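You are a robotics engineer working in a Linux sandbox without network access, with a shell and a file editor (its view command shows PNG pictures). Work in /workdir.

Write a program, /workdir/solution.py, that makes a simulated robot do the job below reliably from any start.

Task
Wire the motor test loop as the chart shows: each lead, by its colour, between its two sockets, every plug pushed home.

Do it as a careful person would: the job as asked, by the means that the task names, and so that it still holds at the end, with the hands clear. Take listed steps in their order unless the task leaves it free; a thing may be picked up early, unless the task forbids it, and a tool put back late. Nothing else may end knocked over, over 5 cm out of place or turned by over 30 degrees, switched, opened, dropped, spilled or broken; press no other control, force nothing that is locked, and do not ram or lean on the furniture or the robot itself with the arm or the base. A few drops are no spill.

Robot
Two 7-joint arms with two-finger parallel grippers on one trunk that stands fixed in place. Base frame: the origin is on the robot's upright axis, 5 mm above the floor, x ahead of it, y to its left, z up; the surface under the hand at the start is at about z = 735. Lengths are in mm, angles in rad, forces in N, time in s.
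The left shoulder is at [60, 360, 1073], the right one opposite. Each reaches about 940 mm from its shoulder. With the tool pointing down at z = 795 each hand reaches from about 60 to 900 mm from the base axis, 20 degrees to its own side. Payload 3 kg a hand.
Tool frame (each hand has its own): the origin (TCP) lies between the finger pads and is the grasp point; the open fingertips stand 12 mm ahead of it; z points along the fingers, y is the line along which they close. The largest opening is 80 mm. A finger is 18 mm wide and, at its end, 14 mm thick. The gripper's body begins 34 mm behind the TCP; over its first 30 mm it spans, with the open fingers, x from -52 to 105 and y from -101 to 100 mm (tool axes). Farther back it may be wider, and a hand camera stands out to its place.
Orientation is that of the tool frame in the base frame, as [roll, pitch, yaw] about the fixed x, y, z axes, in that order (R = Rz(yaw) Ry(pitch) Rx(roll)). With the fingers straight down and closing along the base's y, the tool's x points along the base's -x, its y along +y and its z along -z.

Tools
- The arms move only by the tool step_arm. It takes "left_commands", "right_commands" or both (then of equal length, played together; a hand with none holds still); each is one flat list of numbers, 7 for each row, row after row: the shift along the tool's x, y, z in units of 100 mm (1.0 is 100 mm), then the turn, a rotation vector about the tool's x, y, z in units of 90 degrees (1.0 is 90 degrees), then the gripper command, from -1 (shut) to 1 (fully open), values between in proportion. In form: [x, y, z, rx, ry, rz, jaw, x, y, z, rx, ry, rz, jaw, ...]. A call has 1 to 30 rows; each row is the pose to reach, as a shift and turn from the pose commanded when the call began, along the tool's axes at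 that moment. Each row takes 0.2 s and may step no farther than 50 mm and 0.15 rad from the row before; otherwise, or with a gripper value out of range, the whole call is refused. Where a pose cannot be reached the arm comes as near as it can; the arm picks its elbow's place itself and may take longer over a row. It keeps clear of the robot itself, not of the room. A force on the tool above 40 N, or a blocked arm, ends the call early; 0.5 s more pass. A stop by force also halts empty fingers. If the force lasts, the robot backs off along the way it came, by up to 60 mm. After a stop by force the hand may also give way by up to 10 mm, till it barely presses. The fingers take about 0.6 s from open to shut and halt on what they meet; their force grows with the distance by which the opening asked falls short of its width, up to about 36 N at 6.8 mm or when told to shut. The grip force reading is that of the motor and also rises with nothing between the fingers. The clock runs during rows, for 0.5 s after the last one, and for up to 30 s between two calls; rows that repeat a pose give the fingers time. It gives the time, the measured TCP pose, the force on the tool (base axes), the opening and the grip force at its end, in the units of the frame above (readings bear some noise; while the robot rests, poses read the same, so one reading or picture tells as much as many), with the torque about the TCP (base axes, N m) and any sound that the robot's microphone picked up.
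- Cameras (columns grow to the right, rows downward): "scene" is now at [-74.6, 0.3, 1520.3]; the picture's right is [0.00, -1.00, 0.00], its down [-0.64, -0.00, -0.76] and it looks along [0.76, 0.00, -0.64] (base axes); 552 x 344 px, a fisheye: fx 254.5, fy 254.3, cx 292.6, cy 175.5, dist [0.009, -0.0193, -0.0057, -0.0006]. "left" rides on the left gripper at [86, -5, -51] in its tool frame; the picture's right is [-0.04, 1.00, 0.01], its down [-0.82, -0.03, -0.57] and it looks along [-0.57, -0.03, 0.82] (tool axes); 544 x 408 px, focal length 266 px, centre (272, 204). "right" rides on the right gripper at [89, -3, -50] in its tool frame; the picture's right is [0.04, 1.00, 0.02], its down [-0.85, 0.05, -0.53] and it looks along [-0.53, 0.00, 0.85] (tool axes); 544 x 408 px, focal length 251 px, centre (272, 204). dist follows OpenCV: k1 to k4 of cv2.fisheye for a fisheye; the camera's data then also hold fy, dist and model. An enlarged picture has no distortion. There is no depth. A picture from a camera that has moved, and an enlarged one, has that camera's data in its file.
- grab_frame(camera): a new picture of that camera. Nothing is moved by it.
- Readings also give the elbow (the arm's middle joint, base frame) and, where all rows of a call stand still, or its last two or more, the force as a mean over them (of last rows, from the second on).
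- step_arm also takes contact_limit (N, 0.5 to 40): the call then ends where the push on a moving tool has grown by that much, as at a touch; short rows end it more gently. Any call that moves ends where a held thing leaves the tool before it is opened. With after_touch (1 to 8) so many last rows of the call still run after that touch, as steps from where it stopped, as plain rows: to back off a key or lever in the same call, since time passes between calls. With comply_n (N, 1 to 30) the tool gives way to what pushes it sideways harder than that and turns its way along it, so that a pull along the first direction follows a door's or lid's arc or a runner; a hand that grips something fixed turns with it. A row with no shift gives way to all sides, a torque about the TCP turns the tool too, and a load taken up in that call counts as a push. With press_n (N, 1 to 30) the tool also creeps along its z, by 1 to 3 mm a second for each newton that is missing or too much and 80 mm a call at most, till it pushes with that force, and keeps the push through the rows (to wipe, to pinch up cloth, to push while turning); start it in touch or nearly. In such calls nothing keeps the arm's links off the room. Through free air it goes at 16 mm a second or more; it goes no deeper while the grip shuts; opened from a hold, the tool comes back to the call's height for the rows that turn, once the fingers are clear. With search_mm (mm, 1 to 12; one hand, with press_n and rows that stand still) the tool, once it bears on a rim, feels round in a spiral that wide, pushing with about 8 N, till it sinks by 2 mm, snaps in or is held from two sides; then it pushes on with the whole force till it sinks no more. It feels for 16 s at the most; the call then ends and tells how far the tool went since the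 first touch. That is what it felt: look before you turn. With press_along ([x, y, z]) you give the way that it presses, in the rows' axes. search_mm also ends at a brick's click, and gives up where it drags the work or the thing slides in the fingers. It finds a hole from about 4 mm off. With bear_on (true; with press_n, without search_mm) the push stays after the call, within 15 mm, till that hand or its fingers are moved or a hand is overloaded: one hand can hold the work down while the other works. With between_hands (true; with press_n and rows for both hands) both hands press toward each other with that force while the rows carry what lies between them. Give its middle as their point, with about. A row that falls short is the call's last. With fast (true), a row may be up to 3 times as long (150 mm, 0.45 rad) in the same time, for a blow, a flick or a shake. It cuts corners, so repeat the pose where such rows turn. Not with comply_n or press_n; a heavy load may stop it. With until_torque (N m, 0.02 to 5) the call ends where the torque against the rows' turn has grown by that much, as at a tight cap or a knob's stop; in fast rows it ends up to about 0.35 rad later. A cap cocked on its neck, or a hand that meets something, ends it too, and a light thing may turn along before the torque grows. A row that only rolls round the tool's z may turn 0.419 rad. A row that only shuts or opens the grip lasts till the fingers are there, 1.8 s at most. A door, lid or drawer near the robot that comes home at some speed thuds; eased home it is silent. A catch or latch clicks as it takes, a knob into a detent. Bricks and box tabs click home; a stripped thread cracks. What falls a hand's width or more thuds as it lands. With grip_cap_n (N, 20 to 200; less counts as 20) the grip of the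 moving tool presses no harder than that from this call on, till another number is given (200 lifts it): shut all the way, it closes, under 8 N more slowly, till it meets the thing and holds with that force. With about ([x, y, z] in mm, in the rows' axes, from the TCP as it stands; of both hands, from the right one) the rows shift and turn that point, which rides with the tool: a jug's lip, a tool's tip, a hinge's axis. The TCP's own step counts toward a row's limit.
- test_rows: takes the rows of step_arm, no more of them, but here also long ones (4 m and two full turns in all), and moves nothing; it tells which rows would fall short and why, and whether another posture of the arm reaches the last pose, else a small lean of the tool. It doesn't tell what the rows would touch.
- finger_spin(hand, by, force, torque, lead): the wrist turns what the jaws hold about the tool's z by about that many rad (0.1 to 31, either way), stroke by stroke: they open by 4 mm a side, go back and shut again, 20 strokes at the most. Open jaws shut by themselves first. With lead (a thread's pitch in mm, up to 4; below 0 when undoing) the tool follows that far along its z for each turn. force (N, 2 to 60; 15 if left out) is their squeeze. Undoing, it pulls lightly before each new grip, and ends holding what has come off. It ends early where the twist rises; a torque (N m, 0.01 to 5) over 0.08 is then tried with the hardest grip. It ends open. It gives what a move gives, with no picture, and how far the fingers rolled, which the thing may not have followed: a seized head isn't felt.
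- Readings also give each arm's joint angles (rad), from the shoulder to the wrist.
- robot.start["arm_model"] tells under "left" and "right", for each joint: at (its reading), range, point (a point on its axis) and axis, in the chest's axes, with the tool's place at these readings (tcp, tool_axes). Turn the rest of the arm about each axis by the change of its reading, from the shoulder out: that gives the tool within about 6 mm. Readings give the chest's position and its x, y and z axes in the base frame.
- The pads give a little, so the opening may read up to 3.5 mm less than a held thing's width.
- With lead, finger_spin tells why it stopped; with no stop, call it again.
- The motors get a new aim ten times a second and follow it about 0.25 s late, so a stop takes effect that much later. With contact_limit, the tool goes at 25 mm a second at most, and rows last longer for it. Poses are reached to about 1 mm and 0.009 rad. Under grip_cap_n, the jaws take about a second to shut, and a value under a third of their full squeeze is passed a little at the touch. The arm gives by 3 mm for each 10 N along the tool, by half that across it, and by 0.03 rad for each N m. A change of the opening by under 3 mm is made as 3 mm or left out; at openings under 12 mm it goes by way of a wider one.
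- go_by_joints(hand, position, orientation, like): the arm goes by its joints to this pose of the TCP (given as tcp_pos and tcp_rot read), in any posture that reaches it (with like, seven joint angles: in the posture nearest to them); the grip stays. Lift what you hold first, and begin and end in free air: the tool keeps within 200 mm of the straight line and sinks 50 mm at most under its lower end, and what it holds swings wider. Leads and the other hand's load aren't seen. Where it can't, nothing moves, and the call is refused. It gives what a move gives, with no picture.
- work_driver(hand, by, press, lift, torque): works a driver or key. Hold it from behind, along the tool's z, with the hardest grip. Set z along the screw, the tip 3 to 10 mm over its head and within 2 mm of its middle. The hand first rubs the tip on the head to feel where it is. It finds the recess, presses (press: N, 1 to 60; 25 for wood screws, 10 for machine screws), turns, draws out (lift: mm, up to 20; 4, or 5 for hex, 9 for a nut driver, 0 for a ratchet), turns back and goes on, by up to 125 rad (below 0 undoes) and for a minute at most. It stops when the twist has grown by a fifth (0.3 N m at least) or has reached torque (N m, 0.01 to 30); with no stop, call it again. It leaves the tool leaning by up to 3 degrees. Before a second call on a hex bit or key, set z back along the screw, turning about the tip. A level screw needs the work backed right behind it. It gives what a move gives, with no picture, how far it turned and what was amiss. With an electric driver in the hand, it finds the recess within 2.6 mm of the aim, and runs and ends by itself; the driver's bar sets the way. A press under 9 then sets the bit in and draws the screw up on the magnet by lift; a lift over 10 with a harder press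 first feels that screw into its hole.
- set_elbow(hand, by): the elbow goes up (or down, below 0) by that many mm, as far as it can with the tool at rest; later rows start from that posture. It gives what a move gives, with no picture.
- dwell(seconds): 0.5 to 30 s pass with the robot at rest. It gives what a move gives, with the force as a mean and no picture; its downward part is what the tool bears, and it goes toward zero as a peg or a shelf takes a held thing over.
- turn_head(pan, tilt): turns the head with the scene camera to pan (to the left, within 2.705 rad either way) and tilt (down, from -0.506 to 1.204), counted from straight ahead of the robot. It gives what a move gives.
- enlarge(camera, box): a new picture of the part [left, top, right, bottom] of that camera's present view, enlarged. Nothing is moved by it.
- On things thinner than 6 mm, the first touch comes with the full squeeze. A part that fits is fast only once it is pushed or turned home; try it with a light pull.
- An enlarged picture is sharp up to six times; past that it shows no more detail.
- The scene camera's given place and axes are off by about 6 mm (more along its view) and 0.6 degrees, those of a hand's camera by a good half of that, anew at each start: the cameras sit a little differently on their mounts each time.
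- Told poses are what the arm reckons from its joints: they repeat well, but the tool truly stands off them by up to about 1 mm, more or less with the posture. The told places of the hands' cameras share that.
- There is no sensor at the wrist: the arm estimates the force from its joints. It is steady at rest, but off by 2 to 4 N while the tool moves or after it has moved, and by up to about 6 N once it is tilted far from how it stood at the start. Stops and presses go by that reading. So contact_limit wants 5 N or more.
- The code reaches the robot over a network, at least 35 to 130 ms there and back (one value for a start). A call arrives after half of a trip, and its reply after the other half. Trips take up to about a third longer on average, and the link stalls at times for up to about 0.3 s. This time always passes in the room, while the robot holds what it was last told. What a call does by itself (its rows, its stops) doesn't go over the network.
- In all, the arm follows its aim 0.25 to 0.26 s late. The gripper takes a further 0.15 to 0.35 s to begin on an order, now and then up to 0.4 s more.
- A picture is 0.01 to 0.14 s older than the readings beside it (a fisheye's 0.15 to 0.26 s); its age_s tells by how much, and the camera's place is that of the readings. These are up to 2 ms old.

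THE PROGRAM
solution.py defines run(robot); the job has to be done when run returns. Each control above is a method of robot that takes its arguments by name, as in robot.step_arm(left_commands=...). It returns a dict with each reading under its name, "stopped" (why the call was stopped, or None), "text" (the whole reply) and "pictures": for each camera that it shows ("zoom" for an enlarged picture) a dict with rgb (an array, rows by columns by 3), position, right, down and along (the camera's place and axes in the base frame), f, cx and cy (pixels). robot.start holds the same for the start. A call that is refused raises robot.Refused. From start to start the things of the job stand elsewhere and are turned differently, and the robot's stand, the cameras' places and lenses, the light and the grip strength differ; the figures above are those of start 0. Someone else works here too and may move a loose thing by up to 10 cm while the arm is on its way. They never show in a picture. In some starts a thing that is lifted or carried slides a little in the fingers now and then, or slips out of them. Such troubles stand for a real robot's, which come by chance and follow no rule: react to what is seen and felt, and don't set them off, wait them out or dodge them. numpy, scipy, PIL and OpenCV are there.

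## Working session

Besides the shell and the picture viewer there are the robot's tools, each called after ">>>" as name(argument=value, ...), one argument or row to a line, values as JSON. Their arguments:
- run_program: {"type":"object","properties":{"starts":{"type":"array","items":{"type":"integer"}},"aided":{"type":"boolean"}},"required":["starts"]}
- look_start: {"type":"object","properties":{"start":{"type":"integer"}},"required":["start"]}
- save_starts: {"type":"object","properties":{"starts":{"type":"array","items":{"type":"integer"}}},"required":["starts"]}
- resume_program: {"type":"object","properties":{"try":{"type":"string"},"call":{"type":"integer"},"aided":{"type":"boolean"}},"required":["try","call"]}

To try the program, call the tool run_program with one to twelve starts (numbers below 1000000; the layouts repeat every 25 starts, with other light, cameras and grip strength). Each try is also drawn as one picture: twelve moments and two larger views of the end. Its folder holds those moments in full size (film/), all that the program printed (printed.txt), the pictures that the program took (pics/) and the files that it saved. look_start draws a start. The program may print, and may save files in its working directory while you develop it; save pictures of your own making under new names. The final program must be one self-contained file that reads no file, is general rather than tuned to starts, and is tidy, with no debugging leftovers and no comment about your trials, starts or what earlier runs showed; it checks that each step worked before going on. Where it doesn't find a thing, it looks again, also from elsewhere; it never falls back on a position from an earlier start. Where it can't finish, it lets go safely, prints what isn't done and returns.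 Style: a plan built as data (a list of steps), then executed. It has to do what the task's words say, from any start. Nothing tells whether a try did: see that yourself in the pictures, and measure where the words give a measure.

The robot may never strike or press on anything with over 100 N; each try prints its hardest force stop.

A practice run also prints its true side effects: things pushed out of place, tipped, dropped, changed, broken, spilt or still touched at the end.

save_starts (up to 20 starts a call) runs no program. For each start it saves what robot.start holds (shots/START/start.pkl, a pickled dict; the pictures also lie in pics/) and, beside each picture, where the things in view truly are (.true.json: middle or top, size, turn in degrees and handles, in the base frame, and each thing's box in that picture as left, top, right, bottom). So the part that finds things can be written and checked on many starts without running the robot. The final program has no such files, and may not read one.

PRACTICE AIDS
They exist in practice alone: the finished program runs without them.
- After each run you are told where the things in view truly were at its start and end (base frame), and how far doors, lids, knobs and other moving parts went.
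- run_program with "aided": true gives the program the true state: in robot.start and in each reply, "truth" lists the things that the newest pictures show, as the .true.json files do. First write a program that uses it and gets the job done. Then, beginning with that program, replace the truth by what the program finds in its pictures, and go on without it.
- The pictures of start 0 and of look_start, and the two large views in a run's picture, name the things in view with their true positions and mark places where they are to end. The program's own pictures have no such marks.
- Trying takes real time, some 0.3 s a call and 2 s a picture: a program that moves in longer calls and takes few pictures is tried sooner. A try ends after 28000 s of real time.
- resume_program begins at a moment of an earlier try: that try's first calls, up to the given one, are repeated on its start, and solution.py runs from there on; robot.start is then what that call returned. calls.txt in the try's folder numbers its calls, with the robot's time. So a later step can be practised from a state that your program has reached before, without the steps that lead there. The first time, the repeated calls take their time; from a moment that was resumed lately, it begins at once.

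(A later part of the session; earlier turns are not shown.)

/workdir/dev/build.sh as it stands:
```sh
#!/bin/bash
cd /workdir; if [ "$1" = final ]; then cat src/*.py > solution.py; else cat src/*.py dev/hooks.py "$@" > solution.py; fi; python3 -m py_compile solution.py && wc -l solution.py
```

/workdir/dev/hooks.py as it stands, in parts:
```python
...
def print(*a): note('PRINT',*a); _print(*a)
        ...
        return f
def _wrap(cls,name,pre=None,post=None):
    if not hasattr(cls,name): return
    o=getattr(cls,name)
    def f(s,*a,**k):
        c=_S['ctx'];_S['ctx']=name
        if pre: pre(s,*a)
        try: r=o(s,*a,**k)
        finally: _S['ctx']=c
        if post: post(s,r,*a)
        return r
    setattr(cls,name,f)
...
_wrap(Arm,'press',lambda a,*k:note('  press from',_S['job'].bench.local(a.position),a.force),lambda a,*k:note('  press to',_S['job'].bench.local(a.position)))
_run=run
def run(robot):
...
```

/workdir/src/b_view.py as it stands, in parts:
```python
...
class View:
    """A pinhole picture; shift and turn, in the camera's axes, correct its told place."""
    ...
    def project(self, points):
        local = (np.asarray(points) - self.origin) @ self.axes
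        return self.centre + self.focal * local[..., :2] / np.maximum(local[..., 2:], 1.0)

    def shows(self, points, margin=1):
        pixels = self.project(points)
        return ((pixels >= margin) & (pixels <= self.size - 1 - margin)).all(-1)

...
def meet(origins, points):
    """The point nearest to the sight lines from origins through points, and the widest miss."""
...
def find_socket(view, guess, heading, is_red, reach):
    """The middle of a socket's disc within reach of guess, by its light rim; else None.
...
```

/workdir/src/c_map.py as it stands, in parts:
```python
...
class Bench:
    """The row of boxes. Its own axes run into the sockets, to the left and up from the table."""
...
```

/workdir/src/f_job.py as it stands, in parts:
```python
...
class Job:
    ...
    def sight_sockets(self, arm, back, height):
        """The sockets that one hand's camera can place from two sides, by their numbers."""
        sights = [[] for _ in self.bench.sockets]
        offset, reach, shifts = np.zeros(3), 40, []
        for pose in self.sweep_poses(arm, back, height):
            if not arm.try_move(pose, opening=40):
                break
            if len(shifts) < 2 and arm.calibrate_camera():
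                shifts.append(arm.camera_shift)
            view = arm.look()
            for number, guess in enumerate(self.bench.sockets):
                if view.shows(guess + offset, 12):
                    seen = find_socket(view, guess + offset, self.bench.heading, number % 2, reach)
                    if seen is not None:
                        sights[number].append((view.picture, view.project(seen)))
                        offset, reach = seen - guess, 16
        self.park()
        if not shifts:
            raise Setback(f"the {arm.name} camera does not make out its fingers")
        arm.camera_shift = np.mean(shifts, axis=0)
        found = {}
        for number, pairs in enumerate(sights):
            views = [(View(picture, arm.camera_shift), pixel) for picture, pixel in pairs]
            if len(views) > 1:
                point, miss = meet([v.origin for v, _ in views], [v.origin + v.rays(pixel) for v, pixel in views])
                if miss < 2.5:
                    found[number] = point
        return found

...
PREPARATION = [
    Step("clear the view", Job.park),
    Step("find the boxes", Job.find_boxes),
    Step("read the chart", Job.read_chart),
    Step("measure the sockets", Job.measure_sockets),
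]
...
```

```bash
cd /workdir && cat src/e_plan.py; cat dev/m.py dev/dv.py; ls runs runs/012_start0 runs/012_start0/pics | head -100; cat runs/012_start0/trace.txt
```

```text
# ---------------------------------------------------------------- choosing what to do with a lead

PLUG_TILTS = np.radians([30, 40])  # tilts at which a hand can push a plug home without meeting a box
GRIP_BEHIND = 19.0  # from the barrel's front to the middle of the grip
USABLE_CORD = 385.0
LONGEST_DANGLE = 120.0  # a plug that is farther along its cord is dragged instead of lifted
CLEAR_HEIGHT = 150.0  # a hand whose TCP is this high above the table clears everything on it


@dataclass(frozen=True)
class Grasp:
    arm: Arm
    pose: Pose  # with the fingers on the table
    opening: float
    point: np.ndarray  # on the lead, between the pads
    lead_heading: float  # of the lead there, towards the plug's pin
    to_front: float  # along the lead from there to the barrel's front
    cost: float

    @property
    def on_barrel(self):
        return self.to_front < BARREL

    @property
    def can_plug(self):
        return self.on_barrel and self.pose.tilt >= PLUG_TILTS[0] and abs(wrap(self.pose.heading - self.lead_heading)) < 0.1


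@dataclass(frozen=True)
class Transfer:
    """Take a lead, then push its plug into a socket or lay it down where it is better to take."""
    grasp: Grasp
    goal: Pose
    socket: int = None


@dataclass(frozen=True)
class Lead:
    colour: str
    open_sockets: list
    anchor: np.ndarray  # where the cord leaves a seated plug, or None
    setbacks: list  # grasps that came to nothing


class Planner:
    """Chooses the next transfer for a lead. Leniency is how many mm of finger room may be missing."""

    def __init__(self, bench, survey, skyline, lead, leniency):
        self.bench, self.survey, self.skyline = bench, survey, skyline
        self.lead, self.leniency = lead, leniency

    def grasps(self, table, arms, points, headings, to_front, radius, styles):
        """The grasps that are free and in reach, the best first.

        Each style (turn of the hand from the lead, tilt, opening, cost) is tried at each point.
        """
        place, style = grid(range(len(points)), range(len(styles))).astype(int).T
        points, headings, to_front = points[place], headings[place], to_front[place]
        turn, tilt, opening, cost = np.asarray(styles)[style].T
        ahead, aside = along(headings + turn), across(headings + turn)

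        # The stretch of the fingertips, ahead of the TCP, that is lower than a given height.
        def low_stretch(height):
            slope, way = np.tan(np.abs(tilt)) + 1e-6, np.where(tilt < 0, -1, 1)
            edge = FINGER_TIP * np.sin(tilt) - way * FINGER_HALF_WIDTH * np.cos(tilt)
            return edge - way * height * slope, edge + way * np.minimum(height / slope, 18 * np.cos(tilt))

        positions = self.bench.at_height(points - ahead * np.mean(low_stretch(radius), axis=0)[:, None],
                                         finger_drop(tilt)[:, None])
        stations = np.linspace(*low_stretch(7.0), 5).T

        def room(distances, offsets):
            offsets = np.hstack([offsets, -offsets])
            spots = (positions[:, None, None] + ahead[:, None, None] * stations[:, :, None, None]
                     + aside[:, None, None] * offsets[:, None, :, None])
            return table.at(distances, spots).min((1, 2))

        own, foreign = table.clearances(self.lead.colour)
        under = opening[:, None] / 2 + np.linspace(0, FINGER_THICKNESS, 5)
        between = opening[:, None] / 2 * np.linspace(0.2, 0.8, 3)
        spare = np.minimum(np.minimum(room(foreign, under), room(foreign, between)) - 2,
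                           room(own, under + (3 if radius > CORD_RADIUS else 0)) * 3 - 3)
        cost = cost + np.maximum(5 - spare, 0) * 0.25 + np.abs(to_front - 55) / 70 * (radius == CORD_RADIUS)
        for setback in self.lead.setbacks:
            cost = cost + (length(points - setback.point) < 15) * (0.8 + 0.8 * (tilt == setback.pose.tilt))
        found = []
        for arm in arms:
            wrist = arm.wrist_heading(headings + turn, positions)
            strain = arm.strain(positions, wrist, tilt)
            good = np.flatnonzero((strain < 1) & (spare >= -self.leniency))
            hands = positions[good, None] + arm.shape() @ tool_axes(wrist[good], tilt[good]).transpose(0, 2, 1)
            found += [Grasp(arm, Pose(positions[i], wrist[i], tilt[i]), opening[i], points[i], headings[i],
                            to_front[i], cost[i] + strain[i]) for i in good[self.skyline.clears(hands)]]
        return sorted(found, key=lambda grasp: grasp.cost)

    def barrel_grasps(self, table, arms, plug):
        leans = [(0, PLUG_TILTS[0], 0), (0, PLUG_TILTS[1], 0.6), (0, 0, -0.3), (np.pi, 0, -0.3), (np.pi, PLUG_TILTS[0], 0)]
        styles = [(turn, tilt, opening, cost + (22 - opening) * 0.15)
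                  for turn, tilt, cost in leans for opening in (22, 19, 16)]
        return self.grasps(table, arms, plug.behind(GRIP_BEHIND)[None], np.array([plug.heading]),
                           np.array([GRIP_BEHIND]), PLUG_RADIUS, styles)

    def cord_grasps(self, table, arms, points, headings, to_front):
        styles = [(flip + np.radians(skew), np.radians(tilt), opening, (skew / 35) ** 2 + abs(tilt) / 22)
                  for flip in (0, np.pi) for tilt in (0, -15, 15, 30)
                  for skew, opening in ((0, 15), (25, 24), (-25, 24), (50, 42), (-50, 42))]
        return self.grasps(table, arms, points, headings, to_front, CORD_RADIUS, styles) if len(points) else []

    def home_pose(self, arm, socket, tilt):
        """About where the hand is when its plug is home, or None if it cannot get there."""
        position = (self.bench.sockets[socket] - GRIP_BEHIND * along(self.bench.heading)
                    + (finger_drop(tilt) - PLUG_RADIUS) * UP)
        pose = Pose(position, arm.wrist_heading(self.bench.heading, position), tilt)
        return pose if arm.strain(position, pose.heading, tilt) < 1 else None

    def plugging(self, grasps, other_end):
        """The transfers that take one of these grasps straight to a socket, with their costs."""
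        options = []
        for grasp, socket in itertools.product(grasps, self.lead.open_sockets):
            goal = self.home_pose(grasp.arm, socket, grasp.pose.tilt) if grasp.can_plug else None
            if goal is None:
                continue
            cost = grasp.cost + grasp.arm.strain(goal.position, goal.heading, goal.tilt)
            if other_end is not None:
                rest = self.bench.sockets[[s for s in self.lead.open_sockets if s != socket][0]]
                crossed = (rest - goal.position) @ (other_end - grasp.point) < 0
                drag = length(goal.position - other_end) - length(grasp.point - other_end)
                cost += 3 * crossed + max(drag, 0) / 60
            options.append((cost, Transfer(grasp, goal, socket)))
        return options

    def laying(self, grasp, arms):
        """The transfer that lays the plug where a hand can take it to its socket; else None."""
        bench, survey, arm = self.bench, self.survey, grasp.arm
        spots = grid(np.arange(-250, -75, 10), np.arange(-330, 331, 10), np.radians(np.arange(-75, 76, 15)))
        points, headings = bench.world(spots * [1, 1, 0]), bench.heading + spots[:, 2]

        # The hand that takes the plug next has to reach both it and a socket.
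        positions = bench.at_height(points, finger_drop(PLUG_TILTS[0]))
        tilts = np.full(len(spots), PLUG_TILTS[0])
        cost = np.full(len(spots), np.inf)
        for taker, socket in itertools.product(arms, self.lead.open_sockets):
            if self.home_pose(taker, socket, PLUG_TILTS[0]) is not None:
                wrist = taker.wrist_heading(headings, positions)
                strain = np.max([taker.strain(positions, wrist + play, tilts) for play in (-0.35, 0.35)], axis=0)
                way = length(points - bench.sockets[socket]) + length(grasp.point - bench.sockets[socket])
                cost = np.minimum(cost, np.where(strain < 1, 1.5 * strain + way / 250, np.inf))

        # This hand lets go with the lead pointing the way that the plug is to point.
        trail = min(grasp.to_front - GRIP_BEHIND, LONGEST_DANGLE)
        drops = bench.at_height(points - trail * along(headings), finger_drop(grasp.pose.tilt))
        wrist = arm.wrist_heading(headings + grasp.pose.heading - grasp.lead_heading, drops)
        leans = np.full(len(spots), grasp.pose.tilt)
        strain = np.maximum(arm.strain(drops, wrist, leans), arm.strain(positions, wrist, leans))
        cost += np.where(strain < 1, strain, np.inf) + np.abs(wrist - grasp.pose.heading) ** 2 / 6
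        cost += length(drops - grasp.point) / 250
        edge = survey.distances_to(~survey.on_table)
        cost[(survey.at(edge, points) < 45) | (survey.at(edge, drops) < 25)] = np.inf
        if self.lead.anchor is not None:
            slack = max(USABLE_CORD - 30 - grasp.to_front, length(grasp.point - self.lead.anchor))
            cost[length(drops - self.lead.anchor) > slack] = np.inf
        if trail == LONGEST_DANGLE:
            cost += np.maximum(bench.local(drops)[:, 0] + 250, 0) / 30

        # There has to be room for the fingers, and the more the less sure the landing is.
        own, foreign = survey.clearances(self.lead.colour)
        patch = grid([-12, 2, 16], [-20, -10, 0, 10, 20])
        patches = points[:, None] + along(headings)[:, None] * patch[:, :1] + across(headings)[:, None] * patch[:, 1:]
        spare = survey.at(foreign, patches).min(1)
        cost += np.maximum(25 - spare, 0) / 8 + 4 * (spare < 7)
        cost += np.maximum(12 - survey.at(foreign, drops), 0) / 8
        cost += (survey.at(own, patches).min(1) < 7) & (length(points - grasp.point) > 90)
        for i in np.argsort(cost)[:400]:
            if np.isinf(cost[i]):
                break
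            goal = Pose(drops[i], wrist[i], grasp.pose.tilt)
            taken = [Pose(positions[i] + 12 * along(bench.heading), headings[i] + play, tilts[i]) for play in (-0.5, 0.5)]
            if all(self.skyline.clears(pose.position + arm.shape() @ pose.axes.T) for pose in [goal] + taken):
                return Transfer(grasp, goal)
        return None

    def layings(self, grasps, arms):
        """Transfers for the best of these grasps, one for each arm and way round."""
        tried = set()
        for grasp in grasps:
            kind = (grasp.arm, np.cos(grasp.pose.heading - grasp.lead_heading) > 0, grasp.pose.tilt > 0.3)
            if kind not in tried:
                tried.add(kind)
                transfer = self.laying(grasp, arms)
                if transfer:
                    yield transfer

    def drawing_out(self, end, beyond, arms):
        """Transfers that take a plug by its cord; the plug's front is beyond mm past the point end."""
        points, headings, distances = self.survey.cord(self.lead.colour, end)
        distances = distances + beyond
        usable = (distances > BARREL + CONE + 14) & (distances < (330 if self.lead.anchor is None else 280))
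        grasps = self.cord_grasps(self.survey, arms, points[usable], headings[usable], distances[usable])
        return self.layings(grasps, arms)

    def hidden_end(self, plugs):
        """Where the cord goes out of sight, coming from the end of it that is known; else None."""
        start = plugs[0].front if plugs else self.lead.anchor
        if start is None:
            cells = np.argwhere(self.survey.labels == COLOURS.index(self.lead.colour))
            if not len(cells):
                return None
            start = self.survey.points(cells[length(cells - np.median(cells, axis=0)).argmin()])
        points, _, distances = self.survey.cord(self.lead.colour, start)
        return points[distances.argmax()] if len(points) else None

    def transfers(self, arms, plugs):
        """What could be done next with the lead whose loose plugs these are, the best first."""
        grasps = [self.barrel_grasps(self.survey, arms, plug) for plug in plugs]
        awkward = [plug for plug, found in zip(plugs, grasps) if not found or found[0].cost > 3.5]
        for plug in awkward:
            if self.bench.local(plug.front)[0] > -110:
                yield from self.drawing_out(plug.front, 0, arms)
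        direct = [self.plugging(found, plugs[1 - i].front if len(plugs) == 2 else None) for i, found in enumerate(grasps)]
        yield from (transfer for cost, transfer in sorted(sum(direct, []), key=lambda option: option[0])
                    if transfer.grasp.cost < 4)
        yield from self.layings(sorted((g for g in sum(grasps, []) if g.cost < 4), key=lambda g: g.cost), arms)
        for plug in plugs:
            yield from self.drawing_out(plug.front, 0, arms)
        end = self.hidden_end(plugs) if len(plugs) < len(self.lead.open_sockets) else None
        if end is not None:
            yield from self.drawing_out(end, 60, arms)

    def revised(self, transfer, table, plugs, arms):
        """What the same hand could do in place of a transfer, going by a closer look."""
        grasp = transfer.grasp
        for plug in sorted(plugs, key=lambda plug: length(plug.front - grasp.point))[:1]:
            grasps = [g for g in self.barrel_grasps(table, [grasp.arm], plug) if g.cost < 4]
            if grasp.on_barrel:
                direct = self.plugging(grasps, None)
                yield from (t for _, t in sorted(direct, key=lambda o: (o[1].socket != transfer.socket, o[0])))
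                yield from self.layings(grasps, arms)
                points, headings, distances = table.cord(self.lead.colour, plug.front)
                usable = distances > BARREL + CONE + 14
                yield from self.layings(self.cord_grasps(
                    table, [grasp.arm], points[usable], headings[usable], distances[usable]), arms)
        if not grasp.on_barrel:
            points, headings, _ = table.cord(self.lead.colour, grasp.point)
            headings = grasp.lead_heading + wrap(2 * (headings - grasp.lead_heading)) / 2
            distances = grasp.to_front - (points - grasp.point) @ along(grasp.lead_heading)
            usable = ((length(points - grasp.point) < 35) & (distances > BARREL + CONE + 12)
                      & (np.abs(headings - grasp.lead_heading) < 0.8))
            yield from self.layings(self.cord_grasps(
                table, [grasp.arm], points[usable], headings[usable], distances[usable]), arms)


import sys,cv2,numpy as np,os
def montage(ims,out,cols=3,names=None,w=None):
    if w: ims=[cv2.resize(i,(w,int(i.shape[0]*w/i.shape[1])),interpolation=cv2.INTER_AREA) for i in ims]
    H=max(i.shape[0] for i in ims);W=max(i.shape[1] for i in ims)
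    rows=(len(ims)+cols-1)//cols
    m=np.zeros((rows*H,min(cols,len(ims))*W,3),np.uint8)
    for k,i in enumerate(ims):
        if i.ndim==2: i=np.dstack([i]*3)
        i=np.ascontiguousarray(i)
        if names: cv2.putText(i,str(names[k]),(4,14),0,.45,(255,0,255),1)
        m[k//cols*H:k//cols*H+i.shape[0],k%cols*W:k%cols*W+i.shape[1]]=i
    cv2.imwrite(out,m)
if __name__=='__main__':
    a=sys.argv[1:];cols=3;w=None
    if a[0].isdigit(): cols=int(a.pop(0))
    if a[0].isdigit(): w=int(a.pop(0))
    montage([cv2.imread(f) for f in a],'/workdir/dev/v.png',cols,[os.path.basename(f) for f in a],w)
import sys,pickle,time,glob;sys.path.insert(0,'/workdir/dev')
from m import montage
for f in sorted(glob.glob('/workdir/src/*.py')): exec(compile(open(f).read(),f,'exec'))
np.set_printoptions(precision=1,suppress=True,linewidth=200)
PAL=np.array([(0,0,255),(0,230,255),(0,200,0),(255,80,0),(0,0,0),(170,170,170),(255,255,255),(90,60,90)],np.uint8)
def draw(m,plugs=(),k=1):
    im=PAL[m.labels].copy(); im[m.bulky]=(200,200,120)
    im=cv2.resize(im,None,fx=k,fy=k,interpolation=cv2.INTER_NEAREST)
    for p in plugs:
        a,b=[tuple(int(v*k) for v in m.indices(m.seen_at(q))[::-1]) for q in(p.behind(28),p.behind(-14))]
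        cv2.arrowedLine(im,a,b,(255,0,255),1,tipLength=.2)
    return np.ascontiguousarray(im[::-1,::-1])
runs:
002_start1
004_start0
005_start0
006_start0
007_start0
008_start0
009_start12
009_start15
009_start17
009_start4
009_start7
009_start9
010_start0
012_start0

runs/012_start0:
calls.txt
film
film.png
log.pkl
pics
printed.txt
solution.py
trace.txt

runs/012_start0/pics:
000_left.json
000_left.png
000_right.json
000_right.png
000_scene.json
000_scene.png
011_scene.json
011_scene.png
012_zoom.json
012_zoom.png
013_zoom.json
013_zoom.png
015_zoom.json
015_zoom.png
016_left.json
016_left.png
019_zoom.json
019_zoom.png
020_left.json
020_left.png
022_left.json
022_left.png
024_left.json
024_left.png
027_left.json
027_left.png
033_zoom.json
033_zoom.png
034_right.json
034_right.png
036_zoom.json
036_zoom.png
037_right.json
037_right.png
040_right.json
040_right.png
042_right.json
042_right.png
044_right.json
044_right.png
051_zoom.json
051_zoom.png
052_left.json
052_left.png
054_zoom.json
054_zoom.png
055_left.json
055_left.png
057_left.json
057_left.png
060_left.json
060_left.png
062_left.json
062_left.png
068_zoom.json
068_zoom.png
069_right.json
069_right.png
072_zoom.json
072_zoom.png
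073_right.json
073_right.png
075_right.json
075_right.png
077_right.json
077_right.png
080_right.json
080_right.png
086_zoom.json
086_zoom.png
087_left.json
087_left.png
090_zoom.json
101  117 PRINT Could not measure the sockets: not all sockets can be measured
101  117 PRINT Not done: the red, yellow, green, blue, black lead(s).
101  117 real time 78
```

```bash
cd /workdir && head -30 runs/012_start0/calls.txt | cut -c1-200; python3 -c "
import pickle
L=pickle.load(open('runs/012_start0/log.pkl','rb'))
print([(k,v['call'],v['cam']) for k,v in L.items() if isinstance(k,int)][:16])
"; cd runs/012_start0/pics; python3 /workdir/dev/m.py 3 544 015_zoom.png 016_left.png 020_left.png 022_left.png 024_left.png 027_left.png 034_right.png 037_right.png 044_right.png
```

```text
1 0.8 s step_arm
2 3.9 s step_arm
3 5.3 s go_by_joints
4 6.0 s step_arm
5 9.2 s step_arm
6 10.3 s go_by_joints
7 11.3 s turn_head
8 12.4 s dwell
9 12.4 s grab_frame
10 12.5 s enlarge
11 12.6 s enlarge
12 16.4 s step_arm
13 16.4 s enlarge
14 16.6 s grab_frame
15 18.8 s step_arm
16 18.8 s enlarge
17 19.0 s grab_frame
18 20.7 s step_arm
19 20.7 s grab_frame
20 22.4 s step_arm
21 22.5 s grab_frame
22 24.8 s step_arm
23 24.8 s grab_frame
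24 25.9 s step_arm
25 29.5 s step_arm
26 30.4 s go_by_joints
27 33.6 s step_arm
28 33.6 s enlarge
29 33.8 s grab_frame
30 35.2 s step_arm
[(1, 9, 'scene'), (2, 10, 'scene'), (3, 11, 'scene'), (4, 13, 'left'), (5, 14, 'left'), (6, 16, 'left'), (7, 17, 'left'), (8, 19, 'left'), (9, 21, 'left'), (10, 23, 'left'), (11, 28, 'right'), (12, 29, 'right'), (13, 31, 'right'), (14, 32, 'right'), (15, 34, 'right'), (16, 36, 'right')]
```

View /workdir/dev/v.png

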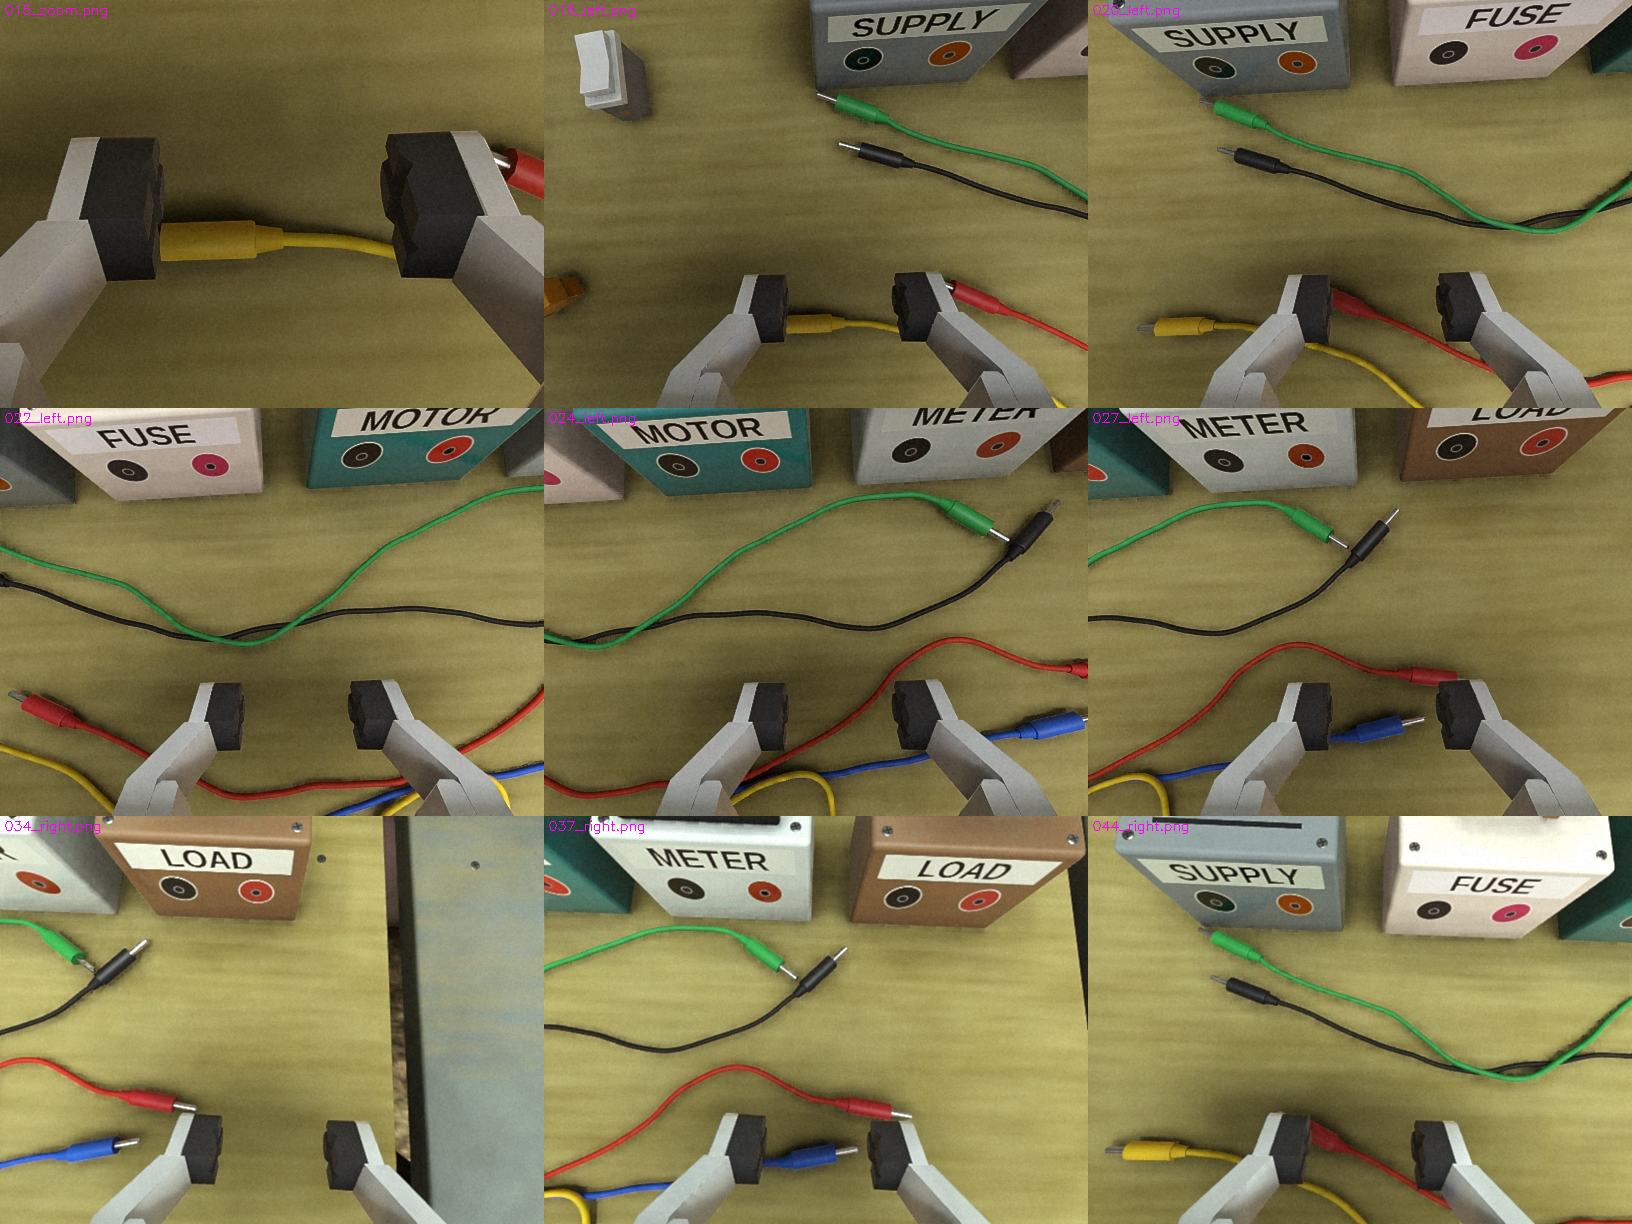

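```bash
cd /workdir && cat >> dev/dv.py <<'E'
def load(run):
    import os
    d=glob.glob('/workdir/runs/%s'%run)[0]; L=pickle.load(open(d+'/log.pkl','rb'))
    fs=sorted([f for f in os.listdir(d+'/pics') if f.endswith('.png') and not f.startswith('000_')],key=lambda f:int(f.split('_')[0]))
    for k,f in enumerate(fs,1):
        if k in L: L[k]['file']=d+'/pics/'+f
    return L
def pic(L,k):
    if 'rgb' not in L[k]: L[k]['rgb']=cv2.imread(L[k]['file'])[...,::-1].copy()
    return L[k]
E
cat > dev/t7.py <<'E'
exec(open('/workdir/dev/dv.py').read())
L=load('012_start0'); b=Bench(L['job']['sockets']); print(b.origin,np.degrees(b.heading))
offset,reach=np.zeros(3),40; S=[[] for _ in range(10)]
for k in [5,7,8,9,10]:
    v=View(pic(L,k),L[k]['shift']); print(k,L[k]['shift'],L[k].get('age_s'))
    for n,g in enumerate(b.sockets):
        if v.shows(g+offset,12):
            t=time.time(); s=find_socket(v,g+offset,b.heading,n%2,reach)
            print('  ',n,v.project(g+offset),None if s is None else (v.project(s),s-g),round(time.time()-t,2))
            if s is not None: offset,reach=s-g,16; S[n].append((v.origin,s))
for s in S:
    if len(s)>1: print(meet(*zip(*s)))
E
python3 dev/t7.py
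```

```text
[772.9 -38.7 740. ] -6.939074017342182
5 [-0.3  3.8  1.1] 0.033
   0 [324.4  62.5] (array([318.7,  59.4]), array([ 14.1,  -2. , -19.1])) 0.24
   1 [399.3  57.9] (array([404.7,  53.9]), array([ 16.4,  -5.9, -19.7])) 0.03
7 [-0.5  4.   1.2] 0.05
   0 [150.6  63.7] (array([126.9,  68. ]), array([ 14. ,   7.6, -16.6])) 0.03
   1 [204.8  66.7] (array([209.1,  62.8]), array([ 16.8,   4.9, -17.8])) 0.03
   2 [343.7  54.8] (array([359.9,  53.1]), array([ 15.8,  -4.4, -17.2])) 0.03
   3 [438.6  47. ] (array([447. ,  47.6]), array([ 15.3, -10. , -18.4])) 0.03
8 [-0.5  4.   1.2] 0.036
   1 [28.5 71.3] None 0.03
   2 [156.5  63.5] (array([127.9,  62.8]), array([ 18.9,   7.7, -18.4])) 0.03
   3 [201.6  56.9] (array([210.1,  57.4]), array([ 16.4,   2.2, -16.6])) 0.03
   4 [346.8  53.3] (array([361. ,  47.5]), array([ 20. ,  -7.6, -19. ])) 0.03
   5 [440.3  40.8] (array([448.6,  41.8]), array([ 19.2, -13.2, -20.2])) 0.03
9 [-0.5  4.   1.2] 0.038
   3 [38.  62.9] None 0.03
   4 [164.2  59.1] None 0.03
   5 [238.5  52.8] (array([216.2,  52.4]), array([ 20.6,   0.3, -18.4])) 0.03
   6 [346.5  48.5] (array([366.3,  42.7]), array([ 21.3, -11.4, -17.1])) 0.03
   7 [447.7  40. ] (array([453. ,  37.1]), array([ 22.9, -15.3, -17.7])) 0.03
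10 [-0.5  4.   1.2] 0.053
   5 [35.4 53.3] None 0.03
   6 [160.2  50.1] (array([135.8,  53.1]), array([ 22.6,  -0.5, -16.5])) 0.03
   7 [212.8  51. ] (array([218.1,  48.2]), array([ 23.3,  -4. , -15.9])) 0.03
   8 [355.7  38.4] (array([367.9,  39. ]), array([ 23.9, -12.4, -19. ])) 0.03
   9 [442.6  37.4] (array([454.4,  33.9]), array([ 26.5, -21.6, -21.5])) 0.03
(array([812.8, 240.6, 768.7]), np.float64(0.10332441670875776))
(array([807.9, 194.1, 768.6]), np.float64(0.105685666114585))
(array([799.4, 111.2, 768.8]), np.float64(0.2736220160309592))
(array([794.4,  64.8, 768.9]), np.float64(0.29104569065090424))
(array([781.5, -64.6, 768.7]), np.float64(0.38835813531061963))
(array([ 773.2, -147.4,  768.7]), np.float64(0.1097687310207966))
(array([ 768.3, -193.9,  768.5]), np.float64(0.11071904741546347))
```

```bash
cd /workdir && python3 - <<'E'
import re
s=open('src/f_job.py').read()
s=s.replace("offset, reach, shifts = np.zeros(3), 40, []","offset, shifts = np.zeros(3), []")
s=s.replace("self.bench.heading, number % 2, reach)","self.bench.heading, number % 2, 42)")
s=s.replace("offset, reach = seen - guess, 16","offset = (seen - guess) * 0.7")
open('src/f_job.py','w').write(s)
s=open('dev/hooks.py').read()
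s=s.replace("_run=run","PREPARATION=[replace(p,action=getattr(Job,_NAMES[p.action])) for p in PREPARATION]\n_run=run")
s=s.replace("def _wrap(","_NAMES={v:k for k,v in vars(Job).items() if callable(v)}\ndef _wrap(")
open('dev/hooks.py','w').write(s)
E
dev/build.sh
```

```text
1430 solution.py
```

>>> run_program(
  starts=[0,1],
  aided=true,
)

```text
start 0: the program ran to its end; ended at 746 s after 578 calls; force stops 2, the hardest at 55 N; side effects: tl black lead is still touched; picture: runs/013_start0/film.png
truly, at the start (base frame, mm): red test lead middle [628.0, -26.0, 738.0]; red plug middle [672.0, 196.0, 741.0], turned -31.0 degrees; red plug middle [633.0, -252.0, 741.0], turned 165.0 degrees; yellow test lead middle [595.0, 81.0, 739.0]; yellow plug middle [668.0, 297.0, 741.0], turned -3.0 degrees; yellow plug middle [531.0, -109.0, 741.0], turned 136.0 degrees; green test lead middle [740.0, 32.0, 739.0]; green plug middle [799.0, 247.0, 741.0], turned 150.0 degrees; green plug middle [739.0, -190.0, 741.0], turned 137.0 degrees; blue test lead middle [584.0, 27.0, 738.0]; blue plug middle [560.0, 270.0, 741.0], turned 7.0 degrees; blue plug middle [608.0, -215.0, 741.0], turned 13.0 degrees; black test lead middle [706.0, 5.0, 738.0]; black plug middle [766.0, 237.0, 741.0], turned -15.0 degrees; black plug middle [727.0, -225.0, 741.0], turned -140.0 degrees; orange fuse link middle [705.0, 452.0, 749.0], turned -154.0 degrees
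truly, at the end (base frame, mm): red test lead middle [676.0, 118.0, 749.0]; red plug middle [798.0, 196.0, 768.0], turned 84.0 degrees; red plug middle [785.0, 67.0, 768.0], turned -95.0 degrees; yellow test lead middle [674.0, -26.0, 751.0]; yellow plug middle [789.0, 113.0, 768.0], turned -85.0 degrees; yellow plug middle [758.0, -192.0, 768.0], turned -99.0 degrees; green test lead middle [607.0, -154.0, 748.0]; green plug middle [763.0, -146.0, 769.0], turned 84.0 degrees; green plug middle [674.0, -264.0, 741.0], turned 35.0 degrees; blue test lead middle [642.0, -154.0, 749.0]; blue plug middle [771.0, -63.0, 768.0], turned -90.0 degrees; blue plug middle [750.0, -275.0, 768.0], turned -98.0 degrees; black test lead middle [495.0, -441.0, 956.0]; black plug middle [499.0, -420.0, 759.0], turned 38.0 degrees; black plug middle [494.0, -488.0, 1004.0], turned 60.0 degrees; orange fuse link middle [705.0, 452.0, 749.0], turned -154.0 degrees
truly, parts that move: brown spares box lid flap turns from 90 (shut) to 0 (open) degrees: 0 at the start, 0 to 0 on the way, 0 at the end; brown spares box left lid wing turns from 90 (shut) to 0 (open) degrees: 0 at the start, 0 to 0 on the way, 0 at the end; brown spares box lid turns from 90 (shut) to 0 (open) degrees: 0 at the start, 0 to 0 on the way, 0 at the end; brown spares box right lid wing turns from 90 (shut) to 0 (open) degrees: 0 at the start, 0 to 0 on the way, 0 at the end
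green lead: the fingers do not hold it (they are 9.7 mm apart); trying again
Could not connect the green lead: the green lead is not connected yet
Could not connect the black lead: the black lead cannot be taken as it lies
black lead: the left arm did not get there (stopped in row 7 (left hand): the force on the tool passed its limit at 48 N (the readings are from after the stop); the commanded pose is now the measured one); trying again
Could not connect the black lead: the black lead cannot be taken as it lies
Could not connect the black lead: the black lead cannot be taken as it lies
Could not connect the black lead: the black lead cannot be taken as it lies
Could not connect the black lead: the black lead cannot be taken as it lies
Not done: the black lead(s).

start 1: the program ran to its end; ended at 768 s after 563 calls; force stops 0; side effects: none; picture: runs/013_start1/film.png
truly, at the start (base frame, mm): red test lead middle [726.0, 75.0, 738.0]; red plug middle [765.0, 310.0, 738.0], turned 2.0 degrees; red plug middle [652.0, -154.0, 738.0], turned 167.0 degrees; yellow test lead middle [606.0, -26.0, 735.0]; yellow plug middle [620.0, 200.0, 738.0], turned 150.0 degrees; yellow plug middle [522.0, -223.0, 738.0], turned -47.0 degrees; green test lead middle [715.0, -43.0, 737.0]; green plug middle [723.0, 201.0, 738.0], turned 0.0 degrees; green plug middle [692.0, -286.0, 738.0], turned 178.0 degrees; blue test lead middle [649.0, 32.0, 736.0]; blue plug middle [680.0, 272.0, 738.0], turned 166.0 degrees; blue plug middle [620.0, -208.0, 738.0], turned -12.0 degrees; black test lead middle [728.0, -118.0, 735.0]; black plug middle [756.0, 124.0, 738.0], turned 166.0 degrees; black plug middle [710.0, -360.0, 738.0], turned 2.0 degrees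; orange fuse link middle [715.0, 345.0, 746.0], turned -86.0 degrees
truly, at the end (base frame, mm): red test lead middle [694.0, 74.0, 756.0]; red plug middle [804.0, 166.0, 765.0], turned -93.0 degrees; red plug middle [791.0, 37.0, 765.0], turned -96.0 degrees; yellow test lead middle [703.0, -48.0, 757.0]; yellow plug middle [796.0, 82.0, 765.0], turned 68.0 degrees; yellow plug middle [766.0, -221.0, 765.0], turned -105.0 degrees; green test lead middle [715.0, -182.0, 767.0]; green plug middle [770.0, -177.0, 765.0], turned -96.0 degrees; green plug middle [753.0, -351.0, 765.0], turned 83.0 degrees; blue test lead middle [686.0, -163.0, 772.0]; blue plug middle [778.0, -92.0, 765.0], turned 79.0 degrees; blue plug middle [757.0, -306.0, 765.0], turned -98.0 degrees; black test lead middle [718.0, 32.0, 768.0]; black plug middle [808.0, 211.0, 765.0], turned 86.0 degrees; orange fuse link middle [715.0, 345.0, 746.0], turned -86.0 degrees; black dimmer knob middle [730.0, 408.0, 741.0], turned -72.0 degrees
truly, parts that move: brown spares box lid flap turns from 90 (shut) to 0 (open) degrees: 0 at the start, 0 to 0 on the way, 0 at the end; brown spares box left lid wing turns from 90 (shut) to 0 (open) degrees: 0 at the start, 0 to 0 on the way, 0 at the end; brown spares box lid turns from 90 (shut) to 0 (open) degrees: 0 at the start, 0 to 0 on the way, 0 at the end; brown spares box right lid wing turns from 90 (shut) to 0 (open) degrees: 0 at the start, 0 to 0 on the way, 0 at the end
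Could not connect the black lead: the black lead cannot be taken as it lies
Could not connect the green lead: the green lead cannot be taken as it lies
Could not connect the black lead: the black lead cannot be taken as it lies
Could not connect the green lead: the green lead cannot be taken as it lies
Could not connect the black lead: the black lead cannot be taken as it lies
green lead: the plug stopped 3.2 mm short of home; trying again
black lead: the plug stopped -7.5 mm short of home; trying again
Could not connect the black lead: the black lead cannot be taken as it lies
Could not connect the black lead: the black lead cannot be taken as it lies
Not done: the black lead(s).
```

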